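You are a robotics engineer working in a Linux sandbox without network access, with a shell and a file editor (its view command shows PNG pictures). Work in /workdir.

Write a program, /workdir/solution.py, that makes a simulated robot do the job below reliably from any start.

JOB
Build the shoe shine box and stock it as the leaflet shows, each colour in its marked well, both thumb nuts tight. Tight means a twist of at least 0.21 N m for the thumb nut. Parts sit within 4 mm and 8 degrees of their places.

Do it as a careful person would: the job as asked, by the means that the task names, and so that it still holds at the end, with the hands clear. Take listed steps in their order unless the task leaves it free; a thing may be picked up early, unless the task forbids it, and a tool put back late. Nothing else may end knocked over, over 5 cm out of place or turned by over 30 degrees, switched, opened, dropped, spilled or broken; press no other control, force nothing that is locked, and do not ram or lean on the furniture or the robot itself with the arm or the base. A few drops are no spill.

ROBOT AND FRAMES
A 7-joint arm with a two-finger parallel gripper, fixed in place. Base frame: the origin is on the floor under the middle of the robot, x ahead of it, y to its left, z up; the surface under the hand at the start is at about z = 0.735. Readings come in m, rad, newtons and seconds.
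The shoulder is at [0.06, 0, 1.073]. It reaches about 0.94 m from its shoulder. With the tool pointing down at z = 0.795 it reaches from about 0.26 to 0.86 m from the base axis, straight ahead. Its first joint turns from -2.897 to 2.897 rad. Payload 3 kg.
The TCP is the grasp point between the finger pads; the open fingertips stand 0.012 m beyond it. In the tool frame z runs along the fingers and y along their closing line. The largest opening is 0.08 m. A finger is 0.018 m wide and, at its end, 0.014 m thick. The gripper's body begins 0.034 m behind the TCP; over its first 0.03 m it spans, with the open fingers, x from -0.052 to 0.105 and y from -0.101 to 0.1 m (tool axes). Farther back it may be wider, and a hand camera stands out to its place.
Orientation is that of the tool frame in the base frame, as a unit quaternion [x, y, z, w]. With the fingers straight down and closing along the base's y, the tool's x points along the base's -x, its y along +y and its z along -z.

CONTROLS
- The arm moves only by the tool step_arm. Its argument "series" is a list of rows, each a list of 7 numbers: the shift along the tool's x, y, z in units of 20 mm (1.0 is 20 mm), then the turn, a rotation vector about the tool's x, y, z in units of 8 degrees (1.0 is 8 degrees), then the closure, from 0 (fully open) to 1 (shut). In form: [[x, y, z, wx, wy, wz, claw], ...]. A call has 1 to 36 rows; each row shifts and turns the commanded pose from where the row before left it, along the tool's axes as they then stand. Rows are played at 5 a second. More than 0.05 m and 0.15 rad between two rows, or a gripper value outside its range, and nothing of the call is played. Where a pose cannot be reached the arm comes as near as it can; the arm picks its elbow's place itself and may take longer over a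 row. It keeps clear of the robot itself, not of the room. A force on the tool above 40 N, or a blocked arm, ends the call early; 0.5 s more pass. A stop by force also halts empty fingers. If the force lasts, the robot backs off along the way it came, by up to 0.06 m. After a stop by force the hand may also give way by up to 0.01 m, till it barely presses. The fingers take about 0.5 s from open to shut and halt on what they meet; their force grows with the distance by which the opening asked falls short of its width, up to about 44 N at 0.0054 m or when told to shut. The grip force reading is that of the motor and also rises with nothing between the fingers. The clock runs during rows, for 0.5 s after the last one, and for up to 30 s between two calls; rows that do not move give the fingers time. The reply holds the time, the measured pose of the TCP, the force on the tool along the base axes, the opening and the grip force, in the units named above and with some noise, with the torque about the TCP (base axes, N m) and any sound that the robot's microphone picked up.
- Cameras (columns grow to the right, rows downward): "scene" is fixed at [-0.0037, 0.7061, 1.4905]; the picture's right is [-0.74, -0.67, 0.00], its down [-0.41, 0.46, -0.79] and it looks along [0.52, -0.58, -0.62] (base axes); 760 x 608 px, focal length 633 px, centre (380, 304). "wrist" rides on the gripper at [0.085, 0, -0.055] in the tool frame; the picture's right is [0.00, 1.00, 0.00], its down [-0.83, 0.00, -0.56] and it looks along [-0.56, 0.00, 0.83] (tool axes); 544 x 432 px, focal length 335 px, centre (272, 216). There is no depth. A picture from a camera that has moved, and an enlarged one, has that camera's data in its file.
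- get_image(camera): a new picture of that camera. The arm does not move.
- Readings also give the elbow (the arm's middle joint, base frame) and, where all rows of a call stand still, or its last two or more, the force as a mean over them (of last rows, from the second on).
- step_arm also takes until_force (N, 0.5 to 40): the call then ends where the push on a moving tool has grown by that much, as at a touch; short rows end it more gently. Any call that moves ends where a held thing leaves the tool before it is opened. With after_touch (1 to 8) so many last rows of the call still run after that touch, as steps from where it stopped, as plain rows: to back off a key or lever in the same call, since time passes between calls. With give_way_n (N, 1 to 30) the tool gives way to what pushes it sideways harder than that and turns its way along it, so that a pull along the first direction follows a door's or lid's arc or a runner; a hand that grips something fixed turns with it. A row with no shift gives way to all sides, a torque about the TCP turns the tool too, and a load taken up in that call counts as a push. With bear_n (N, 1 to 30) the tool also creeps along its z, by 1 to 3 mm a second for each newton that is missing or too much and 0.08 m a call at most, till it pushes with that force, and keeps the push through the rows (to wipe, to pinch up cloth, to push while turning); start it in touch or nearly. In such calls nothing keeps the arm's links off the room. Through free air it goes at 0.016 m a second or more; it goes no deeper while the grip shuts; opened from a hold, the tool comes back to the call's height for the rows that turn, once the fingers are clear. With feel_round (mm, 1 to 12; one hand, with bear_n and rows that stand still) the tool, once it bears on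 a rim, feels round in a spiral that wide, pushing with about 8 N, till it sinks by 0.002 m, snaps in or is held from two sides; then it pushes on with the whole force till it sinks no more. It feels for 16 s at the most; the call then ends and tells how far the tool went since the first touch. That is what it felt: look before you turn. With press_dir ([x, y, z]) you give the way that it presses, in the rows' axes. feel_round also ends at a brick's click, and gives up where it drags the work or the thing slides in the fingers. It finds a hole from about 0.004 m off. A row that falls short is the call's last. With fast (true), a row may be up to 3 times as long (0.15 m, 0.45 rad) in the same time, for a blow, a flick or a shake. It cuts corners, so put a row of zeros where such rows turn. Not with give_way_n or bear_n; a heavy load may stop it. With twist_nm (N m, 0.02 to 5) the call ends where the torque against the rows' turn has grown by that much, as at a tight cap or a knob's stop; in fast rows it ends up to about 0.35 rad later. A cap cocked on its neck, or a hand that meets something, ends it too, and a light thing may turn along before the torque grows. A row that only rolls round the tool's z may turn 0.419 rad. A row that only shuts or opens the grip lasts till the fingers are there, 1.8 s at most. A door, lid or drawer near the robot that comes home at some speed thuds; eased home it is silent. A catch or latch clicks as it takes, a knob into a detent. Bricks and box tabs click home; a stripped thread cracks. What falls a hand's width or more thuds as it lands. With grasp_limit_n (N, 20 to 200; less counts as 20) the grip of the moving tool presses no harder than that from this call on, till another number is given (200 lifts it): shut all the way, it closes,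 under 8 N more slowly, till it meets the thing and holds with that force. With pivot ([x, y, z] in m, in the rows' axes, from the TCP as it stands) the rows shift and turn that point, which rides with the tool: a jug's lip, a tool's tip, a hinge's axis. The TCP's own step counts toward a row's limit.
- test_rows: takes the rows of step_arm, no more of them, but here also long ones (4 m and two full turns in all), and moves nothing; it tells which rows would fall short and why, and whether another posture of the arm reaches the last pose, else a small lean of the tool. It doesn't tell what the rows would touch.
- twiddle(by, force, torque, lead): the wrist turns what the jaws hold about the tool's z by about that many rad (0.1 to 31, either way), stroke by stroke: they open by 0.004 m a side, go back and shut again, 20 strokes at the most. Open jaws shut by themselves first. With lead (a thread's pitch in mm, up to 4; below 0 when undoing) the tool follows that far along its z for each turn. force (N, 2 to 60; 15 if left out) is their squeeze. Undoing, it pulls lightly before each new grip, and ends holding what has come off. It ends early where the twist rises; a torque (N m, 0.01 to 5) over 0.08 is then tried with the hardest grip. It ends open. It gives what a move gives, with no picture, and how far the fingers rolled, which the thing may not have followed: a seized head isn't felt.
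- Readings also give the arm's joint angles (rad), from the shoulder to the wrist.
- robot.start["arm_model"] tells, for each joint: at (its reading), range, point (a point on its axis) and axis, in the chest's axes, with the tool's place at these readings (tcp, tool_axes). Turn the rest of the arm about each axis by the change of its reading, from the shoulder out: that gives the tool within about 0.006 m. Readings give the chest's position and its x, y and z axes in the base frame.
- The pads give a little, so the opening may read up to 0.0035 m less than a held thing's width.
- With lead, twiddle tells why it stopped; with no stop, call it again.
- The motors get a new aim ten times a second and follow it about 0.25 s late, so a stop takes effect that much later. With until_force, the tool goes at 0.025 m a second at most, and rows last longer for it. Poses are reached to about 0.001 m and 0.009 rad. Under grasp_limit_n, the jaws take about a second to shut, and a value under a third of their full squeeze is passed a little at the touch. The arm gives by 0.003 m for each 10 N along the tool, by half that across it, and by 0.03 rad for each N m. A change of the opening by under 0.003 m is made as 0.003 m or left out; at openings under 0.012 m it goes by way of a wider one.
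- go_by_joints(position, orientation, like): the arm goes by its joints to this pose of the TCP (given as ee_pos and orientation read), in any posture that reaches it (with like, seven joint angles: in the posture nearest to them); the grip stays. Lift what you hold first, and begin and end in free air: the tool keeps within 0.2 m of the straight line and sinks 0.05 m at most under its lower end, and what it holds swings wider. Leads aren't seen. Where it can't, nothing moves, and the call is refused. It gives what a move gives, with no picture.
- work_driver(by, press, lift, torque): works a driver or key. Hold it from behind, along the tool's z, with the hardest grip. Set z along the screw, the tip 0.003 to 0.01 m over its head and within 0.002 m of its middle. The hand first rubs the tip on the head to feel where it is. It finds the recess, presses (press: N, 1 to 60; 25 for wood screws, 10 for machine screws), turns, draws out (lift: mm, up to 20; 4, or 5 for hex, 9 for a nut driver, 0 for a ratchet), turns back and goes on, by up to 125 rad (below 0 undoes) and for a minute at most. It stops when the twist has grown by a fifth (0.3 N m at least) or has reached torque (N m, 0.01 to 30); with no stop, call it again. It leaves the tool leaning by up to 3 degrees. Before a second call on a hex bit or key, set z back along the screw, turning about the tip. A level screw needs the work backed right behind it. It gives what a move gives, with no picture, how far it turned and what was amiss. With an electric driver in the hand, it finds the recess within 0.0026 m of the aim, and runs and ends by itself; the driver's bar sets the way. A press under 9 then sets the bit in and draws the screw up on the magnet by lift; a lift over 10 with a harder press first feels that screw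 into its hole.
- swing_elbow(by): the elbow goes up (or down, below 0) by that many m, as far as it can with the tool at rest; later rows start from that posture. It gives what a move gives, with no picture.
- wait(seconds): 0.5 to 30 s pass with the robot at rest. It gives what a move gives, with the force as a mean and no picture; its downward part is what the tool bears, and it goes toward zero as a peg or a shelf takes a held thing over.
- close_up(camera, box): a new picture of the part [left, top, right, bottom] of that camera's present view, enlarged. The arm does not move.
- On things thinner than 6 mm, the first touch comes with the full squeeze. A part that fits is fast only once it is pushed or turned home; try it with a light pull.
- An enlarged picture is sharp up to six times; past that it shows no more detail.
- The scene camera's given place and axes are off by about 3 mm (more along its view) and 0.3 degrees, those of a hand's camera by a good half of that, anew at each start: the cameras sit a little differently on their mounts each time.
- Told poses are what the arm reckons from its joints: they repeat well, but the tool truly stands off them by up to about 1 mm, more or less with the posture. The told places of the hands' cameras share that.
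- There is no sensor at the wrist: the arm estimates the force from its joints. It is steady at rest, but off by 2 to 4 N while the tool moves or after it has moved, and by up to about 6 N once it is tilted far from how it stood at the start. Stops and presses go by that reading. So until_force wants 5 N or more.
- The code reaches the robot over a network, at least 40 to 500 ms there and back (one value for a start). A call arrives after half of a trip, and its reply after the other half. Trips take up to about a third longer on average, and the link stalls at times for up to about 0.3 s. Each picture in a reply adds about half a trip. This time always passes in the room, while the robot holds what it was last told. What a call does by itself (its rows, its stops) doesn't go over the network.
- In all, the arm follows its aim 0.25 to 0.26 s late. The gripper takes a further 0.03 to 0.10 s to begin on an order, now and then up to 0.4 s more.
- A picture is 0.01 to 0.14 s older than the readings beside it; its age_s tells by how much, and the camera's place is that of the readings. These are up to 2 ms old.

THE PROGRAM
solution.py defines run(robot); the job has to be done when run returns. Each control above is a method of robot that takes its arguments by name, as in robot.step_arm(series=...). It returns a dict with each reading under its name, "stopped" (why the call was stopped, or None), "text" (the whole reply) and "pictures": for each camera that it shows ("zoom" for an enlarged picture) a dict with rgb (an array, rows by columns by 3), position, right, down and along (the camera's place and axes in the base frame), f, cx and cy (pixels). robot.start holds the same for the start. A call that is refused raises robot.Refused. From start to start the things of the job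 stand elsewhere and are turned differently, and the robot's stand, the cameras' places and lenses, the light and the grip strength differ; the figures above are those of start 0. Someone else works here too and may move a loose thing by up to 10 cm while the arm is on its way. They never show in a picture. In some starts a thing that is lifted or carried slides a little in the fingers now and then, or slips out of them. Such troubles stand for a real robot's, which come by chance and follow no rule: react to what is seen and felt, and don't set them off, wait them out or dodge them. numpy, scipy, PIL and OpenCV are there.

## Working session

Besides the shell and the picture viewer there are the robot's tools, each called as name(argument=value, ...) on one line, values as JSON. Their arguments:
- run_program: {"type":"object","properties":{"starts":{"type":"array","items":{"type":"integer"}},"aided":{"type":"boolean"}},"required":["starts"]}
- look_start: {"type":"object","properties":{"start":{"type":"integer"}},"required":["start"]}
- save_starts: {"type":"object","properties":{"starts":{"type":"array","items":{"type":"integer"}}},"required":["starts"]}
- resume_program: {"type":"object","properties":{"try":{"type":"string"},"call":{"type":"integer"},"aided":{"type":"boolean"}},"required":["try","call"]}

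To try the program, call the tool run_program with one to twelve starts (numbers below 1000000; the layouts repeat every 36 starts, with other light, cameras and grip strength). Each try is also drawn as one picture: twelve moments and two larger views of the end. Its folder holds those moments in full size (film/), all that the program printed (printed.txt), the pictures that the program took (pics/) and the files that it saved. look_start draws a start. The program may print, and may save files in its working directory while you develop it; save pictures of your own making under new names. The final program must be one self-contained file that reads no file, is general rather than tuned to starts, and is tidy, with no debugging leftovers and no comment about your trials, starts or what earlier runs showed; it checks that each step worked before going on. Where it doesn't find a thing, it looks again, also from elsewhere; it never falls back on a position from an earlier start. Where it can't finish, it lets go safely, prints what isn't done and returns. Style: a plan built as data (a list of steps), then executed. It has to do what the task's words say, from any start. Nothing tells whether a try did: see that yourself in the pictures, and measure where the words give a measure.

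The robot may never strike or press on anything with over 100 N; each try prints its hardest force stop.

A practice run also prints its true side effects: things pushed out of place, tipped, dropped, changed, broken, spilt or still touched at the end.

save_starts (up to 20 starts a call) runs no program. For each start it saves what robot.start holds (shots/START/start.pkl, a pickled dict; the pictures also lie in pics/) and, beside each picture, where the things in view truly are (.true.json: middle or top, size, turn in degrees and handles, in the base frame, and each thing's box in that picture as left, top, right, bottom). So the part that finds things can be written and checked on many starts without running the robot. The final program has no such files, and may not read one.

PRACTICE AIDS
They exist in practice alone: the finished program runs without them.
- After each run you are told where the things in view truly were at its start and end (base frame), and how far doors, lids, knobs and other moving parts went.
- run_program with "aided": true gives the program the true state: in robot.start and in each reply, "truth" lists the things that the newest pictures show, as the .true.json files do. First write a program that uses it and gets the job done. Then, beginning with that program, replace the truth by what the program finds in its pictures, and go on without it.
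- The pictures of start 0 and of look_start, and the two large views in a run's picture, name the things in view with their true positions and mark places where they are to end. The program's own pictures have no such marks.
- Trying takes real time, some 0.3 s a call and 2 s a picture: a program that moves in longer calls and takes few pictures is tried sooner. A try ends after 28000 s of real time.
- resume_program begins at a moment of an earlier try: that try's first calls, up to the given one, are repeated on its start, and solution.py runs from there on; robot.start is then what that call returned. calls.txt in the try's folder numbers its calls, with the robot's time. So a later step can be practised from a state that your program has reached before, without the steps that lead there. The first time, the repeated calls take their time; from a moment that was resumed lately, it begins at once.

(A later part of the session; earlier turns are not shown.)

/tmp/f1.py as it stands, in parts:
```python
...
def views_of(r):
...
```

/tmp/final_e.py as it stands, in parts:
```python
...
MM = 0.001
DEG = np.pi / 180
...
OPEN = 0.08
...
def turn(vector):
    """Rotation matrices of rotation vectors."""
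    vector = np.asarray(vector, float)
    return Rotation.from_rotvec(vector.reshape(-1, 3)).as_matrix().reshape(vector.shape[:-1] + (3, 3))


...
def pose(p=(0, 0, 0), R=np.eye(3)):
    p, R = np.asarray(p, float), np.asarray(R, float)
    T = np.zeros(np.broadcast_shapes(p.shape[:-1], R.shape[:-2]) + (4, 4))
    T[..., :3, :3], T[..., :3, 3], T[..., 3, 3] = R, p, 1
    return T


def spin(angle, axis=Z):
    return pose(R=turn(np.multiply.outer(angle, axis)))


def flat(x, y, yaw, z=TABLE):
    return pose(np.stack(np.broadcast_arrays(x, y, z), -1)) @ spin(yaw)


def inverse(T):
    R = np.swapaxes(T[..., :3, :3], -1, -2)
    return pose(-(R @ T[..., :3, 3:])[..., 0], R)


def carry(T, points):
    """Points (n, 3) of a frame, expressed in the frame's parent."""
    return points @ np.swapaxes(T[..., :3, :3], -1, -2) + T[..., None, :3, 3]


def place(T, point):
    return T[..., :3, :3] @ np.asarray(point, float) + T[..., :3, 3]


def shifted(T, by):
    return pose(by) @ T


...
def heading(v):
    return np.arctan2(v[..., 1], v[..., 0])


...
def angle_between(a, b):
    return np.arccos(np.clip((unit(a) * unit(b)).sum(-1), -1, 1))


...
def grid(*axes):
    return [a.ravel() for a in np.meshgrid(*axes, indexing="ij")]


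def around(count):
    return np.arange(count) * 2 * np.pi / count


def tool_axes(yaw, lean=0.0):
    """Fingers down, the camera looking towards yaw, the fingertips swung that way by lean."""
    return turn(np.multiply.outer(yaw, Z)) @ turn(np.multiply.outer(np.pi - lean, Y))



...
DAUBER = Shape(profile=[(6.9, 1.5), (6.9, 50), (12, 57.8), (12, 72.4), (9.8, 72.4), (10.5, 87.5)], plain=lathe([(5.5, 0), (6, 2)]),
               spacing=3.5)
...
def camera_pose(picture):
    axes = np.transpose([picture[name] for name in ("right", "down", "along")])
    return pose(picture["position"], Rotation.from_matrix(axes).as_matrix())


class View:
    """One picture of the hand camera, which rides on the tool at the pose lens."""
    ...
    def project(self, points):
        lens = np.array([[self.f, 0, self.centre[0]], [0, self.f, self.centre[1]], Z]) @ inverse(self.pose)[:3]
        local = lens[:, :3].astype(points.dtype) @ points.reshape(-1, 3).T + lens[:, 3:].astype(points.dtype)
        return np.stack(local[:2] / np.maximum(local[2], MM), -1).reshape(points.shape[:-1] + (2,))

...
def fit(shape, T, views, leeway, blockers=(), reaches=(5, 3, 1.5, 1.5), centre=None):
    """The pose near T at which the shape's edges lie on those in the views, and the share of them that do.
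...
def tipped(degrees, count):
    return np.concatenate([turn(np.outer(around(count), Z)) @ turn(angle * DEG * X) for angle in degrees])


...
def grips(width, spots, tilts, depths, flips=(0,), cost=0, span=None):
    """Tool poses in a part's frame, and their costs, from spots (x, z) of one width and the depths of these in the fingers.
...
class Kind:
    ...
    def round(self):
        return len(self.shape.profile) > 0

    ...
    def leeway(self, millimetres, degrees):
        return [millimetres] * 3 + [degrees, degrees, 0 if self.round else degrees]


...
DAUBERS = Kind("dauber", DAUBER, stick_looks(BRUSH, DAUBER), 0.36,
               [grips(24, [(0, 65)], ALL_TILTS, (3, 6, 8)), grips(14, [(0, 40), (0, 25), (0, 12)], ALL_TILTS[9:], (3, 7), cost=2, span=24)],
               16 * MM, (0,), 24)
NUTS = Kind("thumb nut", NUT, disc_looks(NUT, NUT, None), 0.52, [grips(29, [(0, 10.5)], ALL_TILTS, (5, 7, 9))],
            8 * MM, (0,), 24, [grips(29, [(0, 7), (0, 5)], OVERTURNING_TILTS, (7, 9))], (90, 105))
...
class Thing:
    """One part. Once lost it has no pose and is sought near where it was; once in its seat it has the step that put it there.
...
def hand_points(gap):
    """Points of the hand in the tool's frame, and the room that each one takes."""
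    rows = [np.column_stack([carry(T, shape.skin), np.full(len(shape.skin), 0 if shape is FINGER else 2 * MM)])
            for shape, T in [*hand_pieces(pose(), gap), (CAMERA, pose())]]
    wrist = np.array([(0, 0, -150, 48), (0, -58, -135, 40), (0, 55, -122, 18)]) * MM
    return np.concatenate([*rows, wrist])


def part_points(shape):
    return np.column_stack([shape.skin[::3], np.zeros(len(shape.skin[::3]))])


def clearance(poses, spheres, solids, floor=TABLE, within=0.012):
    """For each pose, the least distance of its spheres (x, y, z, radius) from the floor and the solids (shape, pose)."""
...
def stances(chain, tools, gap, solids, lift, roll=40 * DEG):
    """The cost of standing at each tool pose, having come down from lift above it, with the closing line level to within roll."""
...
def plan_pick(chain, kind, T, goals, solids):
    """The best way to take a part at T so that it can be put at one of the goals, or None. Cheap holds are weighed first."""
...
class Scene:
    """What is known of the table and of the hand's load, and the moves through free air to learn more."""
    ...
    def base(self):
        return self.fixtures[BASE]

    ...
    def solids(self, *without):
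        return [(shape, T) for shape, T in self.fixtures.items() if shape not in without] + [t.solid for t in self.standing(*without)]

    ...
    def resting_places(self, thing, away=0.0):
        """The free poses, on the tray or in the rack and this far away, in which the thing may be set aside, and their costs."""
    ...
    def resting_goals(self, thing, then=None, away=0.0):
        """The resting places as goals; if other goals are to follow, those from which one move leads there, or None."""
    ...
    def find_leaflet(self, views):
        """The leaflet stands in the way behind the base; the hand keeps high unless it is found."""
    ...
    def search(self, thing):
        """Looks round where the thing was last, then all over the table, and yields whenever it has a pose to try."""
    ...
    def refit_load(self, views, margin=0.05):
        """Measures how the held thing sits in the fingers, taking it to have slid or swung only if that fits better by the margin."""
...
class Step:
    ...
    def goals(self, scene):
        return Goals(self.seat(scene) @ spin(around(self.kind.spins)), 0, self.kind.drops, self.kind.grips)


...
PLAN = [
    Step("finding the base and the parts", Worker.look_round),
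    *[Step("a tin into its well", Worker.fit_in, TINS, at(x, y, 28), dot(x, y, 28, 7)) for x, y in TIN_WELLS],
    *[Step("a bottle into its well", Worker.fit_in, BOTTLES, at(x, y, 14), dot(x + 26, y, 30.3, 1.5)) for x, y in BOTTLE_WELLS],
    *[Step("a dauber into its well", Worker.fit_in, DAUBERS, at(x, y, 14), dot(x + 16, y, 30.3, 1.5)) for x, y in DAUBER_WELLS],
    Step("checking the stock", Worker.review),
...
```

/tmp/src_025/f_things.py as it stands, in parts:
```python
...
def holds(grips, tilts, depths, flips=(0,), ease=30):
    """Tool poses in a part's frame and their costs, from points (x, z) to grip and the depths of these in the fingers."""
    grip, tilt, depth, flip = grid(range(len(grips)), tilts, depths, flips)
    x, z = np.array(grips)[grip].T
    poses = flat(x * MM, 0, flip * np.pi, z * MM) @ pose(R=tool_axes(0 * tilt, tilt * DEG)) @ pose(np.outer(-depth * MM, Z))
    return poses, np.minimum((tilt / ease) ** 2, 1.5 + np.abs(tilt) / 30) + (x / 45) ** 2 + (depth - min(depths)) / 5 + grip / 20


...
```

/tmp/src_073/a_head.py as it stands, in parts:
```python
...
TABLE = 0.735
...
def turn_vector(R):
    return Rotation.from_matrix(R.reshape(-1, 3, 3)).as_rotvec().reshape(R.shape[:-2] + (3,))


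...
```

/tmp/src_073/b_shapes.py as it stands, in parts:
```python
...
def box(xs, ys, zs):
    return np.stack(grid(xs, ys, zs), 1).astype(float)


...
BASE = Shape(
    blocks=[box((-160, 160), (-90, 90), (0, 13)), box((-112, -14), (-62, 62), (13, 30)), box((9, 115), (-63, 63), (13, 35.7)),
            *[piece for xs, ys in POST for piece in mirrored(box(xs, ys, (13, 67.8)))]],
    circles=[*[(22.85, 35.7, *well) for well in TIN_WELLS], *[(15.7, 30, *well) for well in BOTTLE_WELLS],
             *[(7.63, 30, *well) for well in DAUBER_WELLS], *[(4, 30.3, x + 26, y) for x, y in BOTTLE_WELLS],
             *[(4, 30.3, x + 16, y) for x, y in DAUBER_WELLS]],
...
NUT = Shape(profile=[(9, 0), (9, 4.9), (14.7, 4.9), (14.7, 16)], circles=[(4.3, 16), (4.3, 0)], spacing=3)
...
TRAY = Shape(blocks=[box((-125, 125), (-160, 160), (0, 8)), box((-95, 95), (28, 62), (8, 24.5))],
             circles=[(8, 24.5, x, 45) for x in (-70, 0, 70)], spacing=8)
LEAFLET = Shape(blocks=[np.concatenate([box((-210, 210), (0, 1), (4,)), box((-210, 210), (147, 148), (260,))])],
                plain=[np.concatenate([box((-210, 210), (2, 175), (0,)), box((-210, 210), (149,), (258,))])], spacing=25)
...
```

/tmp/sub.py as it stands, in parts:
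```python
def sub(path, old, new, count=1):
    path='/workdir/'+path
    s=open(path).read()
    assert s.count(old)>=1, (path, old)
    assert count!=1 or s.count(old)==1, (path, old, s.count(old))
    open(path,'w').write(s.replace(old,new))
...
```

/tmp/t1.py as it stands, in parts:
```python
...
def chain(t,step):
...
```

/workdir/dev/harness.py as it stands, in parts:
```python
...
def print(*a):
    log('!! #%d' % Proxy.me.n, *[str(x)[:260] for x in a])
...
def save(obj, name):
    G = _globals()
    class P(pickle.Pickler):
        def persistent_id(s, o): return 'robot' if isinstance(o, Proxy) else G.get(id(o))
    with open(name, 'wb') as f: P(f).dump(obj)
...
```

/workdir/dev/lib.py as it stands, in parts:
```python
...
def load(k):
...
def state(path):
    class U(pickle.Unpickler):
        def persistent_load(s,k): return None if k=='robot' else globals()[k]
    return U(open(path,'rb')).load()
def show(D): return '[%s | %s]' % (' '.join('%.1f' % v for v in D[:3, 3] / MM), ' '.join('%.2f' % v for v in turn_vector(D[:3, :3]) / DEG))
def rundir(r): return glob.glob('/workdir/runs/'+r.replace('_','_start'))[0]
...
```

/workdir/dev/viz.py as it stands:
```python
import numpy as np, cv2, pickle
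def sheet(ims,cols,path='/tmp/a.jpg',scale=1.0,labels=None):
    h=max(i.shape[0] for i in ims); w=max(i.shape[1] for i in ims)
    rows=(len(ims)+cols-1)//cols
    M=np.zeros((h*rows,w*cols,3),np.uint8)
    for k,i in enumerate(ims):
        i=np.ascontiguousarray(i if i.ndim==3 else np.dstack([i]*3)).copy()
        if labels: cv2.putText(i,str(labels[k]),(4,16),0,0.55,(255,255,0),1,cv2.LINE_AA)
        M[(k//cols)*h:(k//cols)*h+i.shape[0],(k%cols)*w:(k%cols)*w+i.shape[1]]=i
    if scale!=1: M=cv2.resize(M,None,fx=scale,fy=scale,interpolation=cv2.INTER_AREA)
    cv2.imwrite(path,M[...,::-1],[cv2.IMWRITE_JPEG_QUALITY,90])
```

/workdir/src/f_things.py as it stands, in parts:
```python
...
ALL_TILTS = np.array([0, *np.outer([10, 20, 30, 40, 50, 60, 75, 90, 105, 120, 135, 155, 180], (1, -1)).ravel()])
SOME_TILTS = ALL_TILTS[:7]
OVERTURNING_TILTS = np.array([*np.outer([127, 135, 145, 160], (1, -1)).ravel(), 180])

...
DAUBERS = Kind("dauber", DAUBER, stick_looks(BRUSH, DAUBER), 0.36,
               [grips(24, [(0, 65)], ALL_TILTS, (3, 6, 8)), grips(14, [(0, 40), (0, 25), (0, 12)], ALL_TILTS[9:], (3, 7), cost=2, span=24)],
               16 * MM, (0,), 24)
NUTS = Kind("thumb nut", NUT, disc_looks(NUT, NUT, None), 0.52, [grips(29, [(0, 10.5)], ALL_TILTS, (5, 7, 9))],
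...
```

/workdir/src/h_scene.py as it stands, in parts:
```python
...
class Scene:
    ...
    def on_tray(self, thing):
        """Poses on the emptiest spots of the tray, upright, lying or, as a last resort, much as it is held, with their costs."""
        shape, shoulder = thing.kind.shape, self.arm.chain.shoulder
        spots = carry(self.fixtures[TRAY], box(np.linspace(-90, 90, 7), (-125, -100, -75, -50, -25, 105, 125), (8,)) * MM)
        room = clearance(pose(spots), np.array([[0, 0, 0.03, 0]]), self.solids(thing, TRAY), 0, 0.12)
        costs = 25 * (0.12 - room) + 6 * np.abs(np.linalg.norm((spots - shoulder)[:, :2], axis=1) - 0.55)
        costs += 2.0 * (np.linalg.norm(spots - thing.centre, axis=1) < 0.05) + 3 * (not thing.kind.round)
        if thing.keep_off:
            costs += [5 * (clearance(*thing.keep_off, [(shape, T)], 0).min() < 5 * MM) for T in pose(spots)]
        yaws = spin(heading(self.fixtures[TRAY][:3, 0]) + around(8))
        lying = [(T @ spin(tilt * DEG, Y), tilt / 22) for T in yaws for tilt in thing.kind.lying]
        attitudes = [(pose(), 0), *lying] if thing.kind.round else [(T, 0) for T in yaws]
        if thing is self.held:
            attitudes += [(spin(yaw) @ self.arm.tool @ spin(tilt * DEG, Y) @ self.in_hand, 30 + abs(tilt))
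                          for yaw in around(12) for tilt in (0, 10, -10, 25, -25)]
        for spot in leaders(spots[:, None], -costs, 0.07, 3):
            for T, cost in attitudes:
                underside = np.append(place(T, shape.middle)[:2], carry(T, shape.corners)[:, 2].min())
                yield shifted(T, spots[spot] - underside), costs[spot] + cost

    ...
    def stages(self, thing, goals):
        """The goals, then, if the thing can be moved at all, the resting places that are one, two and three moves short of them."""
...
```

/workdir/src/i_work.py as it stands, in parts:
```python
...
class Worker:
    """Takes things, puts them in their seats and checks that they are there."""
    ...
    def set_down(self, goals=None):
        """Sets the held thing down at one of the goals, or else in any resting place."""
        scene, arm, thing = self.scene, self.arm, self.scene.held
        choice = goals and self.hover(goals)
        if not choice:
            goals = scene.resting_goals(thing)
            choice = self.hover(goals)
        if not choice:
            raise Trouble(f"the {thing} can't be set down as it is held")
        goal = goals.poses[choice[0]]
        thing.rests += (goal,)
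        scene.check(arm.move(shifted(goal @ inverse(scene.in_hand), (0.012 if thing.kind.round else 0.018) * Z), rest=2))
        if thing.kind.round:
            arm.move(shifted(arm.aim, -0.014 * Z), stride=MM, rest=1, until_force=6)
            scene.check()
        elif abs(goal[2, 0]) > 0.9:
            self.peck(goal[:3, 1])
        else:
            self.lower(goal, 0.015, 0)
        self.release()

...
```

View /tmp/m253.png

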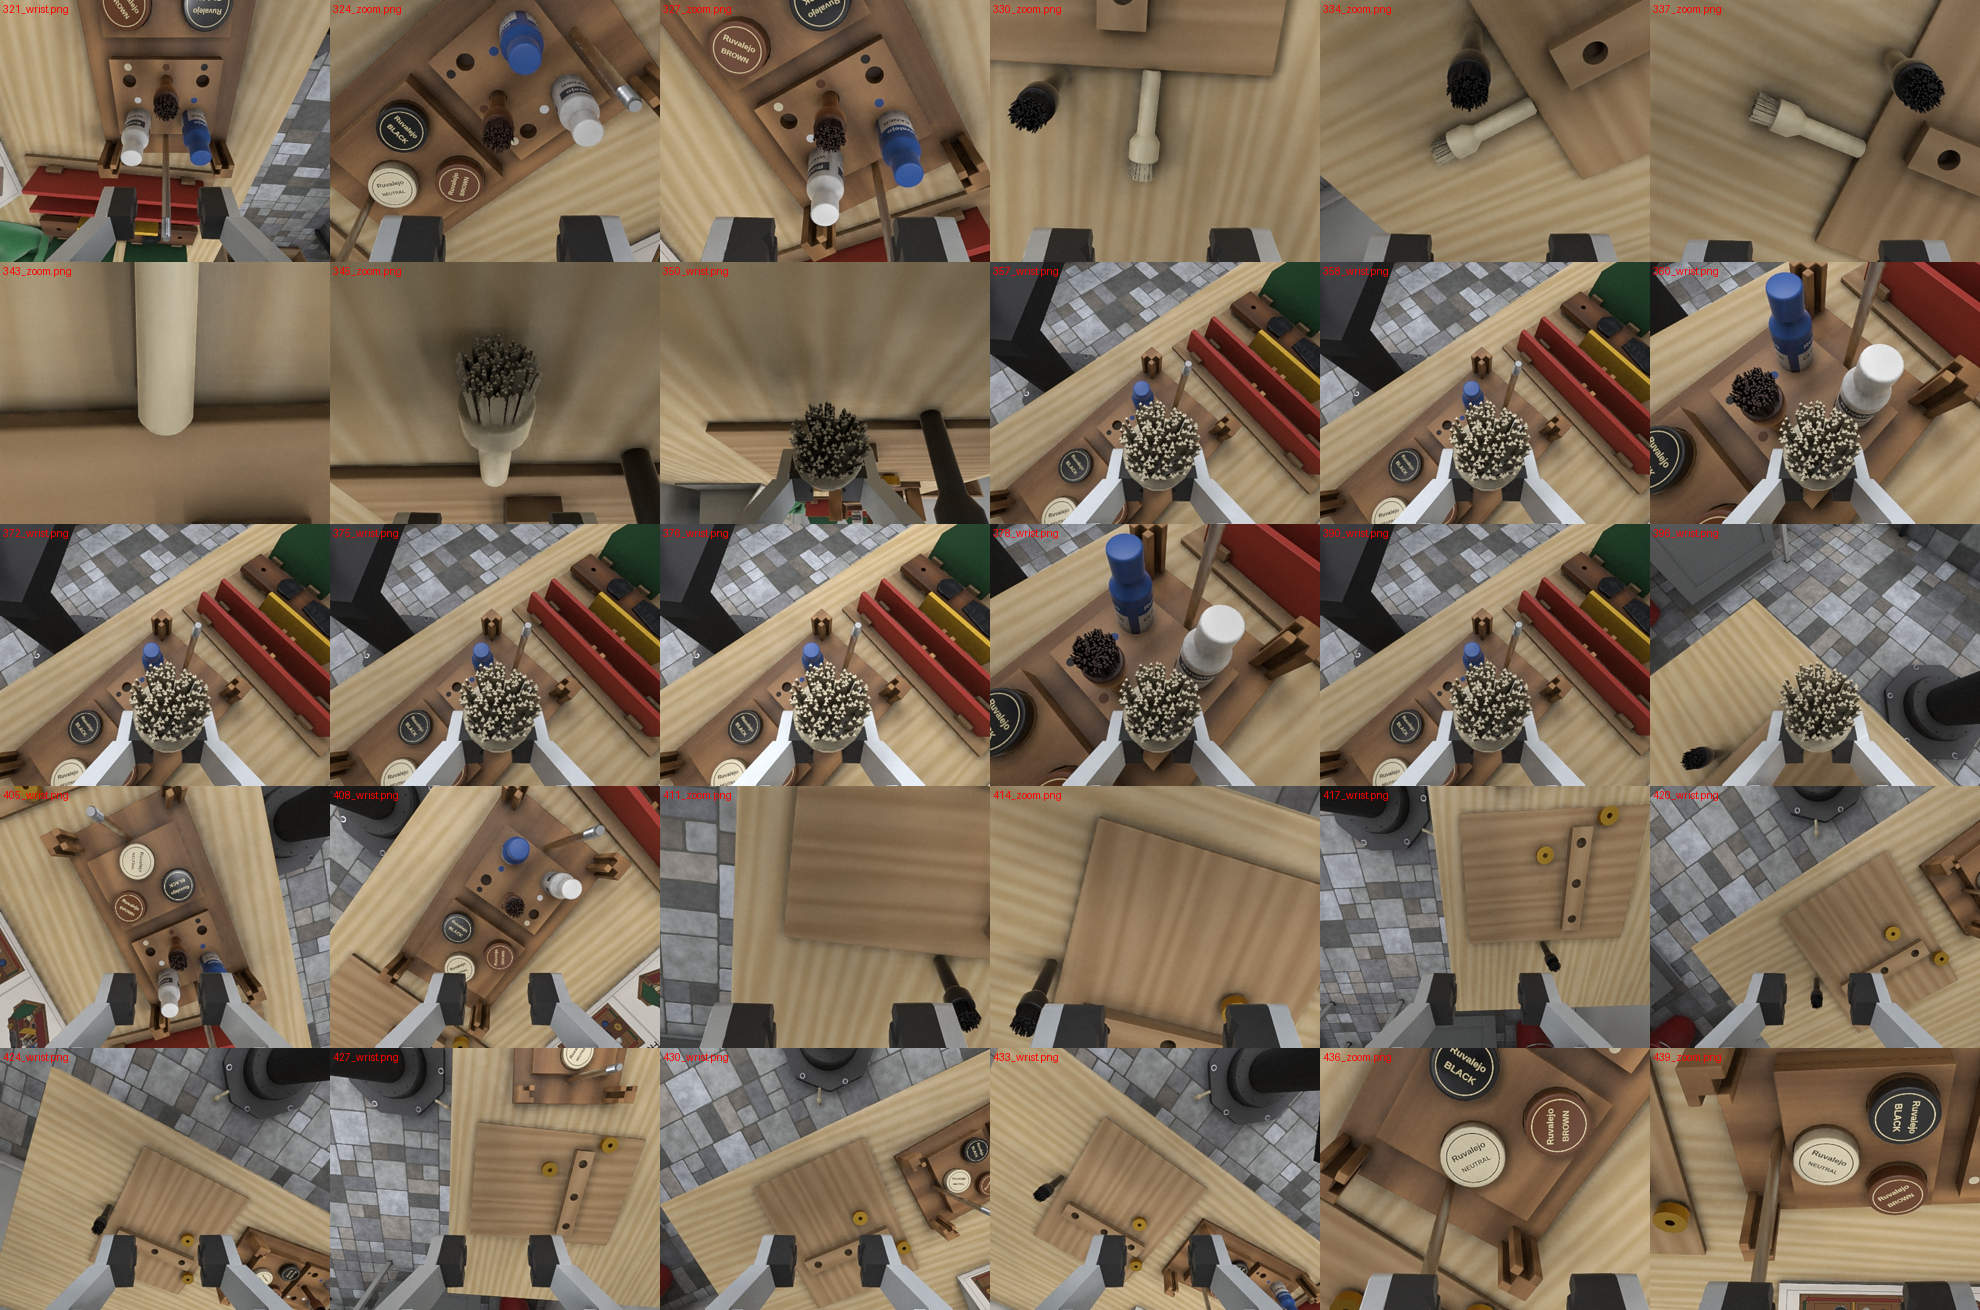

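View /tmp/m256.png

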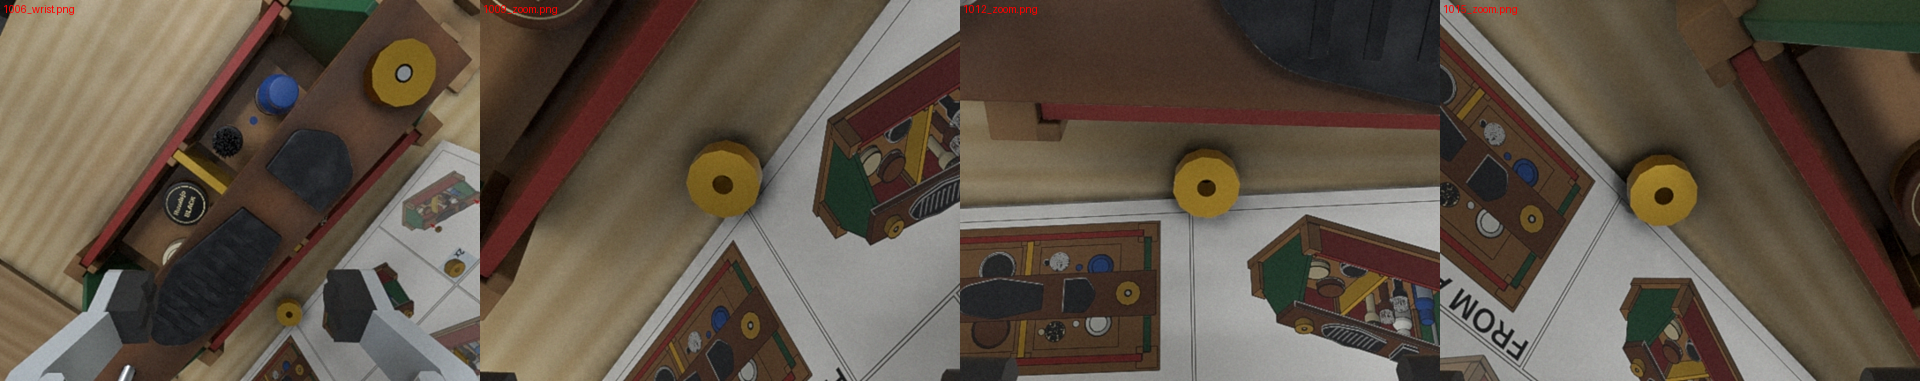

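```bash
cd /workdir && cat > /tmp/g3.py <<'E'
import glob,re,collections
st=collections.defaultdict(lambda:[0,0,[]])
for f in sorted(glob.glob('runs/0[4-7]*/log.txt')):
    if int(f[5:8])<55: continue
    cur=None
    for l in open(f):
        m=re.search(r'take \w+ dauber cost ([\d.]+) gap \d+ hold \[(\S+) (\S+) (\S+) \| (\S+) (\S+) (\S+)\]',l)
        if m: cur=[(round(float(m[6])/5)*5, 'head' if float(m[4])>55 else 'stem'),False,False]; continue
        if cur is None: continue
        if 'set down' in l or 'left the fingers' in l or ' take ' in l: cur=None; continue
        if ('stirred' in l or 'release' in l) and not cur[1]: cur[1]=True; st[cur[0]][0]+=1
        m=re.search(r'dauber stops (\d+)',l)
        if m and not cur[2]: cur[2]=True; st[cur[0]][1]+=1; st[cur[0]][2].append(f[5:8]+'_'+f.split('start')[1].split('/')[0]+':'+m[1])
        if 'release' in l: cur=None
for k in sorted(st): print(k,st[k])
E
python3 /tmp/g3.py; python3 - <<'E'
from PIL import Image, ImageDraw
import glob,os
def num(f): return int(os.path.basename(f).split('_')[0])
fs=sorted(glob.glob('/workdir/runs/080_start240/pics/*_wrist.png'),key=num)
sel=[f for f in fs if 300<num(f)<560][:24]
W=Image.new('RGB',(8*240,3*190))
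for i,f in enumerate(sel):
    im=Image.open(f).convert('RGB').resize((240,190)); ImageDraw.Draw(im).text((3,3),os.path.basename(f),fill=(255,0,0)); W.paste(im,(i%8*240,i//8*190))
W.save('/tmp/m240.png')
E
sed -n 322,375p runs/081_start253/calls.txt | awk '{printf "%s:%s:%s ",$1,$2,substr($4,1,2)} END{print ""}'
```

```text
(-60, 'head') [1, 0, []]
(-40, 'head') [6, 0, []]
(-30, 'head') [8, 0, []]
(-20, 'head') [3, 0, []]
(-10, 'head') [9, 0, []]
(0, 'head') [142, 0, []]
(10, 'head') [5, 0, []]
(20, 'head') [9, 0, []]
(30, 'head') [3, 0, []]
(60, 'head') [2, 0, []]
322:493.6:ge 323:495.1:st 324:497.7:st 325:498.9:st 326:505.1:st 327:506.3:st 328:512.5:st 329:513.7:st 330:519.8:st 331:522.0:st 332:523.0:wa 333:523.1:ge 334:524.1:go 335:525.1:wa 336:525.2:ge 337:525.3:ge 338:528.1:st 339:528.1:ge 340:529.7:st 341:532.3:st 342:533.5:st 343:539.7:st 344:540.9:st 345:547.0:st 346:548.3:st 347:554.4:st 348:556.6:st 349:557.6:wa 350:557.9:ge 351:559.6:go 352:561.4:go 353:563.1:go 354:564.1:go 355:565.2:wa 356:565.2:ge 357:567.9:st 358:571.6:st 359:572.8:st 360:575.5:st 361:577.3:st 362:579.5:go 363:580.6:wa 364:580.6:ge 365:584.4:go 366:585.4:wa 367:585.5:ge 368:587.8:go 369:588.9:wa 370:588.9:cl 371:591.9:go 372:593.0:wa 373:593.0:cl 374:597.0:go 375:598.1:wa 
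```

View /tmp/m240.png

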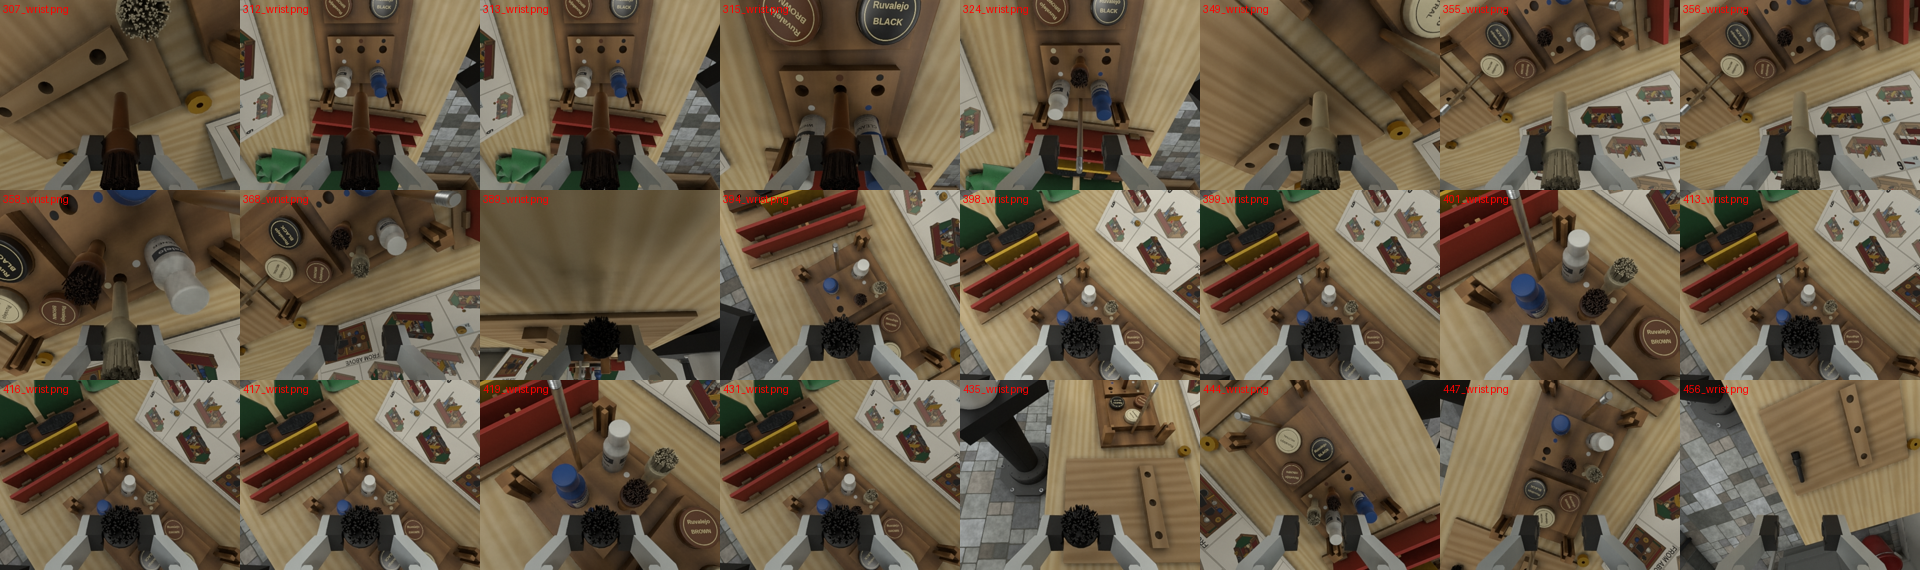

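```bash
cd /workdir && cat > /tmp/g4.py <<'E'
import sys,json; sys.path.insert(0,'/tmp'); sys.path.insert(0,'/workdir/dev')
from lib import *
lens=pose([0.085,0,-0.055],Rotation.from_matrix(np.transpose([[0,1,0],[-.83,0,-.56],[-.56,0,.83]])).as_matrix())
class A: pass
def load_views(r,ns,gap):
    d=rundir(r); p0=json.load(open(d+'/pics/000_wrist.json')); out={}
    for n in ns:
        f=glob.glob(d+'/pics/%03d_*.png'%n)[0]; p=json.load(open(f[:-4]+'.json')); p['rgb']=cv2.imread(f)[...,::-1].copy()
        v=View(p,camera_pose(p)@inverse(lens),gap(n),lens); v.T=camera_pose(p)@inverse(lens); out[n]=v
    return out
def case(r,before,after,c,gapheld):
    allp=sorted(int(os.path.basename(f).split('_')[0]) for f in glob.glob(rundir(r)+'/pics/*.png'))
    bef=[n for n in allp if n<after[0]][-5:]
    V=load_views(r,bef+after,lambda n:gapheld if n>=after[0] else 0.04)
    vs=[V[n] for n in bef]
    starts=[pose(np.array(c),R)@pose(-DAUBER.middle) for R in tipped([86],24)]
    f=max((fit(DAUBER,T,vs[:3],DAUBERS.leeway(4,6),reaches=(8,5,3,2)) for T in starts),key=lambda f:f.quality)
    f=fit(DAUBER,f.pose,vs,DAUBERS.leeway(2,2))
    tool0=shifted(V[after[0]].T,-0.03*Z); ih=inverse(tool0)@f.pose
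    def d(ih): return 'axis %.1f deg, tip %s'%(np.degrees(np.arctan2(ih[0,2],-ih[2,2])),(ih[:3,3]/MM).round(1))
    print(r,'lying q%.2f'%f.quality,'as taken',d(ih),'tool x up %.2f'%tool0[2,0])
    s=Scene.__new__(Scene); s.arm=A(); s.held=Thing(DAUBERS,'cream'); s.grips=DAUBERS.grips[0]; s.in_hand=s.as_taken=ih
    for n in after:
        s.arm.tool=V[n].T; q0=fit(DAUBER,V[n].T@ih,[V[n]],[0]*6,(),(1,))
        g=s.refit_load([V[n]],margin=0.11 if n==after[0] else 0.05); print('  ',n,'q as taken %.2f n%d'%q0[1:],'q%.2f'%g.quality,d(s.in_hand))
case('081_253',None,[350,357,358,360,372,375,376,378,390,396],(0.785,0.171,0.746),0.012)
case('080_240',None,[389,394,398,399,401,413,416,417,419,431,435],(0.742,-0.085,0.746),0.022)
E
python3 /tmp/g4.py
```

```text
081_253 lying q0.47 as taken axis 62.2 deg, tip [-35.6   1.9  26.9] tool x up -0.42
   350 q as taken 0.58 n61 q0.63 axis 62.0 deg, tip [-37.3   1.9  27.7]
   357 q as taken 0.64 n61 q0.71 axis 62.2 deg, tip [-36.    1.6  26.4]
   358 q as taken 0.63 n61 q0.74 axis 62.1 deg, tip [-36.    1.4  26.4]
   360 q as taken 0.62 n61 q0.74 axis 62.0 deg, tip [-35.9   1.4  26.5]
   372 q as taken 0.65 n61 q0.73 axis 62.0 deg, tip [-35.8   1.4  26.6]
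   375 q as taken 0.65 n61 q0.73 axis 62.1 deg, tip [-35.9   1.6  26.5]
   376 q as taken 0.65 n61 q0.78 axis 62.0 deg, tip [-33.8   1.4  25.6]
   378 q as taken 0.62 n61 q0.76 axis 62.0 deg, tip [-33.8   1.4  25.6]
   390 q as taken 0.63 n61 q0.77 axis 62.0 deg, tip [-33.8   1.4  25.6]
   396 q as taken 0.60 n61 q0.67 axis 62.0 deg, tip [-33.8   1.5  25.5]
080_240 lying q0.50 as taken axis 59.7 deg, tip [-57.9   0.8  39.2] tool x up -0.43
   389 q as taken 0.50 n38 q0.67 axis 55.1 deg, tip [-55.    1.2  45.8]
   394 q as taken 0.44 n38 q0.76 axis 55.0 deg, tip [-59.2   1.   48. ]
   398 q as taken 0.44 n38 q0.75 axis 55.0 deg, tip [-59.2   0.9  48. ]
   399 q as taken 0.43 n38 q0.73 axis 55.0 deg, tip [-59.2   0.9  48. ]
   401 q as taken 0.45 n38 q0.73 axis 55.0 deg, tip [-59.2   0.9  48. ]
   413 q as taken 0.45 n38 q0.75 axis 55.0 deg, tip [-59.    0.7  48.3]
   416 q as taken 0.45 n38 q0.75 axis 54.9 deg, tip [-59.    0.8  48.3]
   417 q as taken 0.45 n38 q0.76 axis 54.9 deg, tip [-59.    0.8  48.3]
   419 q as taken 0.48 n38 q0.75 axis 54.9 deg, tip [-58.9   0.8  48.4]
   431 q as taken 0.43 n38 q0.74 axis 54.9 deg, tip [-58.9   0.8  48.4]
   435 q as taken 0.46 n38 q0.78 axis 54.8 deg, tip [-58.8   0.9  48.5]
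```

```bash
cd /workdir && cat > /tmp/g5.py <<'E'
import sys; sys.path.insert(0,'/workdir/dev')
from lib import *
for t in (-60,-50,50,60):
    h=grips(24,[(0,65)],np.array([t]),(3,)).holds[0]; eye=place(h,np.array([.085,0,-.055])); print(t,round(angle_between(eye,Z)/DEG),show(h@spin(np.pi,Y)))
w=state('/workdir/runs/078_start236/s0271.pkl'); s=w.scene
print('tray in base',show(inverse(s.base)@s.fixtures[TRAY]),'shoulder in tray',place(inverse(s.fixtures[TRAY]),s.arm.chain.shoulder))
print('leaflet in base',show(inverse(s.base)@s.fixtures[LEAFLET]))
E
python3 /tmp/g5.py; grep -n "^TRAY\|^LEAFLET\|^CAMERA\|^PALM\|^FINGER\|^REST\|def hand_pieces" -A3 src/b_shapes.py | cut -c1-170
cat > /tmp/g6.py <<'E'
import sys,json; sys.path.insert(0,'/tmp'); sys.path.insert(0,'/workdir/dev')
from lib import *
import f1
V=f1.views_of('081_256'); ns=sorted(V)
w=state('/workdir/runs/078_start236/s0271.pkl'); s=w.scene
B=flat(0.501,0.527,-49*DEG); s.fixtures={BASE:fit(BASE,B,[V[n] for n in ns[12:16]],[3,3,1,.1,.1,1]).pose}
s.find_leaflet([V[n] for n in ns[1:12]]); print('leaflet',LEAFLET in s.fixtures and show(inverse(s.base)@s.fixtures[LEAFLET]))
vs=[V[n] for n in ns[-3:]]
A=np.zeros((3,3));b=np.zeros(3)
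for v in vs:
    h=cv2.cvtColor(v.rgb,cv2.COLOR_RGB2HSV); m=((h[...,0]>15)&(h[...,0]<30)&(h[...,1]>170)&(h[...,2]>90)).astype(np.uint8)
    n,l,st,c=cv2.connectedComponentsWithStats(m); u=c[1+st[1:,4].argmax()]
    P=carry(s.base,box(np.arange(-.2,.2,.002),np.arange(.08,.22,.002),(0.012,))); p=P[np.linalg.norm(v.project(P)-u,axis=1).argmin()]; print(place(inverse(s.base),p))
f=max((fit(NUT,pose(p)@T@pose(-NUT.middle),vs,NUTS.leeway(4,6),reaches=(8,5,3,2)) for T in (pose(),spin(np.pi,X))),key=lambda f:f.quality)
print('nut',f.quality,show(inverse(s.base)@f.pose))
steps=[st for st in PLAN if st.action is Worker.fit_in]
for t in s.things: t.step=None
for st in steps:
    t=next(t for t in s.things if t.kind is st.kind and t.step is None); t.step=st; t.pose=st.seat(s)
nut=next(t for t in s.things if t.kind is NUTS); nut.step=None; nut.pose=f.pose
s.fixtures[TRAY]=s.base@pose(np.array([.32,0,0]))
pickle.dump((s.fixtures[BASE],s.fixtures[LEAFLET],nut.pose),open('/tmp/g6.pkl','wb'))
sol=s.solids(nut); ch=s.arm.chain
for gap,name in ((0,'shut'),(0.036,'nut'),(OPEN,'open')):
    yaw,lean,roll,dx,dy=grid(around(48),np.arange(-70,71,10)*DEG,np.arange(-40,41,10)*DEG,(0,) if name=='nut' else (-.03,.03),(0,-.005,-.01))
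    ax=tool_axes(yaw,lean)@turn(np.outer(roll,X)); c=nut.centre+np.outer(dx,s.base[:3,0])+np.outer(dy,s.base[:3,1])+0.005*Z
    tools=pose(c,ax)@pose(-8*MM*Z); hp=hand_points(gap)[::3]
    room=clearance(tools,hp,sol); o=np.argsort(-room)[:3]
    print(name,(room>0.8*MM).sum(),[(round(room[i]/MM,1),round((yaw[i]-heading(s.base[:3,0]))/DEG),round(lean[i]/DEG),round(roll[i]/DEG)) for i in o], 'reach',np.isfinite(stances(ch,tools[room>0.8*MM],gap,sol,0.19)).sum())
E
timeout 200 python3 /tmp/g6.py
```

```text
-60 3 [2.6 0.0 66.5 | 0.00 60.00 0.00]
-50 3 [2.3 0.0 66.9 | 0.00 50.00 0.00]
50 69 [-2.3 0.0 66.9 | 0.00 -50.00 0.00]
60 78 [-2.6 0.0 66.5 | 0.00 -60.00 0.00]
tray in base [342.4 -36.4 0.0 | 0.04 0.05 -3.32] shoulder in tray [-0.393 -0.513  0.338]
leaflet in base [-37.8 191.1 0.5 | 0.04 0.05 -5.88]
152:REST = Shape(blocks=[box((-155, 155), (-27, 27), (0, 12)), *SOLE_PLATES], circles=[(4.85, 12, *stud) for stud in STUDS], spacing=3.5)
153-
154-# The rack's frame is that of the foot rest in it. A slot is its panel, its middle and how far from that its two pairs of jaws stand.
155-SLOTS = [(SIDE, 0, -103, 110), (SIDE, 0, -148, 110), (DIVIDER, 0, -60, 50), (END, 79, 58, 45), (END, -79, 58, 45)]
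--
158:TRAY = Shape(blocks=[box((-125, 125), (-160, 160), (0, 8)), box((-95, 95), (28, 62), (8, 24.5))],
159-             circles=[(8, 24.5, x, 45) for x in (-70, 0, 70)], spacing=8)
160:LEAFLET = Shape(blocks=[np.concatenate([box((-210, 210), (0, 1), (4,)), box((-210, 210), (147, 148), (260,))])],
161-                plain=[np.concatenate([box((-210, 210), (2, 175), (0,)), box((-210, 210), (149,), (258,))])], spacing=25)
162:LEAFLET_FOOT = Shape(blocks=[np.concatenate([box((-210, 210), (0, 1), (4,)), box((-210, 210), (55, 56), (100,))])], spacing=10)
163-
164:FINGER = Shape(plain=[box((-9, 9), (0, 14), (-7, 12)),
165-                      np.concatenate([box((-9, 9), (1, 15), (-7,)), box((-10.5, 10.5), (2, 27), (-25, -34))])], spacing=5)
166:PALM = Shape(plain=[np.concatenate([box((-19, 19), (-101, 101), (-34,)), box((-26, 26), (-102, 102), (-60, -112)),
167-                                    box((-31.6, 31.6), (-40, 40), (-100, -112))]),
168-                    box((-53, -29), (-16, 16), (-83, -46))], spacing=11)
169:CAMERA = Shape(plain=[box((73, 108), (-13, 13), (-83, -49)),
170-                      np.concatenate([box((25, 35), (-5, 5), (-99, -89)), box((75, 85), (-5, 5), (-77, -67))])], spacing=11)
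leaflet [39.7 148.2 0.9 | 0.12 0.09 5.00]
[0.086 0.142 0.012]
[0.084 0.142 0.012]
[0.08  0.142 0.012]
nut 0.8661567243385304 [83.4 143.0 2.2 | 11.09 -5.44 48.37]
shut 44 [(np.float64(5.4), 79, 0, -10), (np.float64(4.6), 71, 0, -20), (np.float64(3.8), 79, 10, -10)] reach 0
nut 18 [(np.float64(2.5), 86, 0, -10), (np.float64(2.5), 101, 0, 10), (np.float64(2.2), 101, 10, -10)] reach 0
open 14 [(np.float64(3.7), 94, 10, 0), (np.float64(2.6), 86, 0, 0), (np.float64(2.1), 94, 0, 0)] reach 0
```

```bash
cd /workdir && cat > /tmp/g7.py <<'E'
import sys; sys.path.insert(0,'/workdir/dev')
from lib import *
w=state('/workdir/runs/078_start236/s0271.pkl'); s=w.scene
rng=np.random.default_rng(1)
step=PLAN[6]; d=next(t for t in s.things if t.kind is DAUBERS)
out=[];t0=time.time()
for i in range(16):
    while True:
        c=place(s.base,np.array([rng.uniform(.2,.55),rng.uniform(-.2,.16),0])); c[2]=TABLE
        if np.abs(place(inverse(s.fixtures[TRAY]),c)[:2]/(.125,.16)).max()<1: c[2]+=0.008
        T=pose(c+0.0105*Z)@spin(rng.uniform(0,6.28))@spin(86*DEG,Y)@pose(-DAUBER.middle)
        if clearance(shifted(T,3*MM*Z),part_points(DAUBER),s.solids(d),0)>0: break
    d.pose=T; r='-'
    for k,g in enumerate(s.stages(d,step.goals(s))):
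        m=plan_pick(s.arm.chain,DAUBERS,T,g,s.solids(d))
        if m: r='%d:%.0f/%.0f'%(k,turn_vector((m.hold@spin(np.pi,Y))[:3,:3])[1]/DEG,m.hold[2,3]/MM); break
    out.append(r)
print(' '.join('%-10s'%r for r in out),'%.0fs'%(time.time()-t0))
E
(timeout 150 python3 /tmp/g7.py > /tmp/g7a.txt &) ; sleep 4
python3 - <<'E'
import sys; sys.path.insert(0,'/tmp')
from sub import *
sub('src/f_things.py','''OVERTURNING_TILTS =''','''SIGHTED_TILTS = ALL_TILTS[~np.isin(ALL_TILTS, (-50, -60))]  # At the others a dauber's brush hides its stem from the camera.
OVERTURNING_TILTS =''')
sub('src/f_things.py','''               [grips(24, [(0, 65)], ALL_TILTS, (3, 6, 8)), grips(14, [(0, 40), (0, 25), (0, 12)], ALL_TILTS[9:], (3, 7), cost=2, span=24)],
               16 * MM, (0,), 24)''','''               [grips(24, [(0, 65)], SIGHTED_TILTS, (3, 6, 8)),
                grips(14, [(0, 40), (0, 25), (0, 12)], SIGHTED_TILTS[9:], (3, 7), cost=2, span=24)],
               16 * MM, (0,), 24)''')
sub('src/h_scene.py','''        if thing.keep_off:
''','''        if thing.kind.round:
            costs += 20 * np.maximum(-place(inverse(self.fixtures[TRAY]), spots)[:, 1] - 0.05, 0)  # It may roll to the table's edge.
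        if thing.keep_off:
''')
E
grep -n "^def place\|^def carry" -A3 src/a_head.py; grep -c "  # " src/*.py
timeout 150 python3 /tmp/g7.py; cat /tmp/g7a.txt
```

```text
64:def carry(T, points):
65-    """Points (n, 3) of a frame, expressed in the frame's parent."""
66-    return points @ np.swapaxes(T[..., :3, :3], -1, -2) + T[..., None, :3, 3]
67-
--
69:def place(T, point):
70-    return T[..., :3, :3] @ np.asarray(point, float) + T[..., :3, 3]
71-
72-
src/a_head.py:0
src/b_shapes.py:0
src/c_arm.py:0
src/d_sight.py:0
src/e_search.py:0
src/f_things.py:1
src/g_plan.py:0
src/h_scene.py:4
src/i_work.py:5
src/y_job.py:0
src/z_run.py:0
Traceback (most recent call last):
  File "/tmp/g7.py", line 14, in <module>
    for k,g in enumerate(s.stages(d,step.goals(s))):
               ~~~~~~~~~^^^^^^^^^^^^^^^^^^^^^^^^^^^
  File "/workdir/src/h_scene.py", line 106, in stages
    if plan_pick(self.arm.chain, thing.kind, thing.pose, self.resting_goals(thing), self.solids(thing)):
                                                         ~~~~~~~~~~~~~~~~~~^^^^^^^
  File "/workdir/src/h_scene.py", line 93, in resting_goals
    kind, (poses, costs) = thing.kind, self.resting_places(thing, away)
                                       ~~~~~~~~~~~~~~~~~~~^^^^^^^^^^^^^
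  File "/workdir/src/h_scene.py", line 80, in resting_places
    places = list(self.on_tray(thing)) if TRAY in self.fixtures else []
             ~~~~^^^^^^^^^^^^^^^^^^^^^
  File "/workdir/src/h_scene.py", line 63, in on_tray
    costs += 20 * np.maximum(-place(inverse(self.fixtures[TRAY]), spots)[:, 1] - 0.05, 0)  # It may roll to the table's edge.
                              ~~~~~^^^^^^^^^^^^^^^^^^^^^^^^^^^^^^^^^^^^^
  File "/workdir/src/a_head.py", line 70, in place
    return T[..., :3, :3] @ np.asarray(point, float) + T[..., :3, 3]
           ~~~~~~~~~~~~~~~^~~~~~~~~~~~~~~~~~~~~~~~~~
ValueError: matmul: Input operand 1 has a mismatch in its core dimension 0, with gufunc signature (n?,k),(k,m?)->(n?,m?) (size 49 is different from 3)
```

```bash
cd /workdir && python3 - <<'E'
import sys; sys.path.insert(0,'/tmp')
from sub import *
sub('src/h_scene.py','''        if thing.kind.round:
            costs += 20 * np.maximum(-place(inverse(self.fixtures[TRAY]), spots)[:, 1] - 0.05, 0)  # It may roll to the table's edge.
''','''        if thing.kind.round:  # It may roll, and the tray's front is near the table's edge.
            costs += 20 * np.maximum(-carry(inverse(self.fixtures[TRAY]), spots)[:, 1] - 0.05, 0)
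''')
E
timeout 200 python3 /tmp/g7.py; cat /tmp/g7a.txt
```

```text
-          0:-50/70   0:-50/70   -          -          -          0:-40/71   -          -          -          -          -          -          -          0:-40/70   0:-50/70   162s
0:60/69    0:-50/70   0:60/69    0:60/69    0:60/69    -          0:-40/71   -          -          0:60/69    0:60/69    -          -          -          0:-40/70   0:60/69    97s
```

```bash
cd /workdir && cat > /tmp/g8.py <<'E'
import sys; sys.path.insert(0,'/workdir/dev')
from lib import *
w=state('/workdir/runs/078_start236/s0271.pkl'); s=w.scene
rng=np.random.default_rng(1)
step=PLAN[6]; d=next(t for t in s.things if t.kind is DAUBERS)
def h(m): return m and '%.0f/%.0f c%.1f'%(turn_vector((m.hold@spin(np.pi,Y))[:3,:3])[1]/DEG,m.hold[2,3]/MM,m.cost)
print([ (g.width, len(g.holds)) for g in DAUBERS.grips], s.held)
for i in range(16):
    while True:
        c=place(s.base,np.array([rng.uniform(.2,.55),rng.uniform(-.2,.16),0])); c[2]=TABLE
        if np.abs(place(inverse(s.fixtures[TRAY]),c)[:2]/(.125,.16)).max()<1: c[2]+=0.008
        T=pose(c+0.0105*Z)@spin(rng.uniform(0,6.28))@spin(86*DEG,Y)@pose(-DAUBER.middle)
        if clearance(shifted(T,3*MM*Z),part_points(DAUBER),s.solids(d),0)>0: break
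    d.pose=T
    print(i,c.round(2),'rest',h(plan_pick(s.arm.chain,DAUBERS,T,s.resting_goals(d),s.solids(d))),flush=True)
    if i==0:
        g=s.resting_goals(d,step.goals(s)); print('stage1',g and [(round(angle_between(P[:3,2],Z)/DEG),round(c,1)) for P,c in list(zip(g.poses,g.costs))[::8]], g and h(plan_pick(s.arm.chain,DAUBERS,T,g,s.solids(d))))
E
timeout 100 python3 /tmp/g8.py
```

```text
[(0.024, 75), (0.014, 96)] None
0 [ 0.81 -0.08  0.74] rest 90/65 c10.3
stage1 [(0, np.float64(0.0)), (0, np.float64(0.7)), (0, np.float64(0.7))] None
1 [0.76 0.2  0.74] rest -50/70 c8.4
2 [ 0.64 -0.01  0.74] rest -50/70 c8.5
3 [0.6  0.08 0.74] rest 90/65 c10.5
4 [0.91 0.03 0.74] rest -60/69 c11.4
5 [ 0.65 -0.03  0.74] rest 90/12 c14.0
6 [ 0.7  -0.01  0.74] rest -40/71 c6.7
7 [0.72 0.25 0.74] rest 105/10 c15.2
8 [0.87 0.12 0.74] rest None
9 [ 0.77 -0.12  0.74] rest 90/65 c10.3
10 [ 0.82 -0.03  0.74] rest 90/65 c10.3
11 [0.91 0.11 0.74] rest None
12 [0.73 0.21 0.74] rest -90/65 c10.9
13 [ 0.71 -0.05  0.74] rest 105/63 c11.7
14 [ 0.8  -0.11  0.74] rest -40/70 c6.9
15 [0.84 0.15 0.74] rest -50/70 c8.4
```

```bash
cd /workdir && cat > /tmp/g9.py <<'E'
import sys; sys.path.insert(0,'/workdir/dev')
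from lib import *
w=state('/workdir/runs/078_start236/s0271.pkl'); s=w.scene
step=PLAN[6]; d=next(t for t in s.things if t.kind is DAUBERS)
def h(m): return m and '%.0f/%.0f c%.1f'%(turn_vector((m.hold@spin(np.pi,Y))[:3,:3])[1]/DEG,m.hold[2,3]/MM,m.cost)
rng=np.random.default_rng(1)
c=place(s.base,np.array([rng.uniform(.2,.55),rng.uniform(-.2,.16),0])); c[2]=TABLE
T=pose(np.array([.81,-.08,TABLE])+0.0105*Z)@spin(rng.uniform(0,6.28))@spin(86*DEG,Y)@pose(-DAUBER.middle); d.pose=T
g=step.goals(s)
for k in range(3):
    t=time.time(); g=s.resting_goals(d,g)
    print(k,g and [(round(angle_between(P[:3,2],Z)/DEG),round(heading(P[:3,2])/DEG),P[:2,3].round(2).tolist(),round(float(c),1)) for P,c in list(zip(g.poses,g.costs))[::8]], g and h(plan_pick(s.arm.chain,DAUBERS,T,g,s.solids(d))),'%.0fs'%(time.time()-t),flush=True)
    if not g: break
P,C=s.resting_places(d); up=s.resting_goals(d,step.goals(s))
for U in P[1:9]:
    print(round(heading(U[:3,2])/DEG),(place(U,65*MM*Z)[2]-TABLE)/MM,[h(plan_pick(s.arm.chain,DAUBERS,shifted(U,dz*MM*Z),up,s.solids(d))) for dz in (0,1)],
      h(plan_pick(s.arm.chain,DAUBERS,U@pose(65*MM*Z)@spin(-4.6*DEG,Y)@pose(-65*MM*Z),up,s.solids(d))))
E
timeout 100 python3 /tmp/g9.py
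```

```text
0 [(0, 0, [0.7, 0.05], 0.0), (0, 0, [0.63, 0.06], 0.7), (0, 0, [0.81, 0.16], 0.7)] None 6s
1 [(0, 0, [0.7, 0.05], 0.0), (0, 0, [0.63, 0.06], 0.7), (0, 0, [0.81, 0.16], 0.7)] None 4s
2 [(0, 0, [0.7, 0.05], 0.0), (0, 0, [0.63, 0.06], 0.7), (0, 0, [0.81, 0.16], 0.7)] None 4s
-45 19.99999987157608 [None, None] None
0 19.99999987157608 [None, None] None
45 19.99999987157608 [None, None] None
90 19.99999987157608 [None, None] None
135 19.99999987157608 [None, None] None
-180 19.99999987157608 [None, None] None
-135 19.99999987157608 [None, None] None
-90 19.99999987157608 [None, None] None
```

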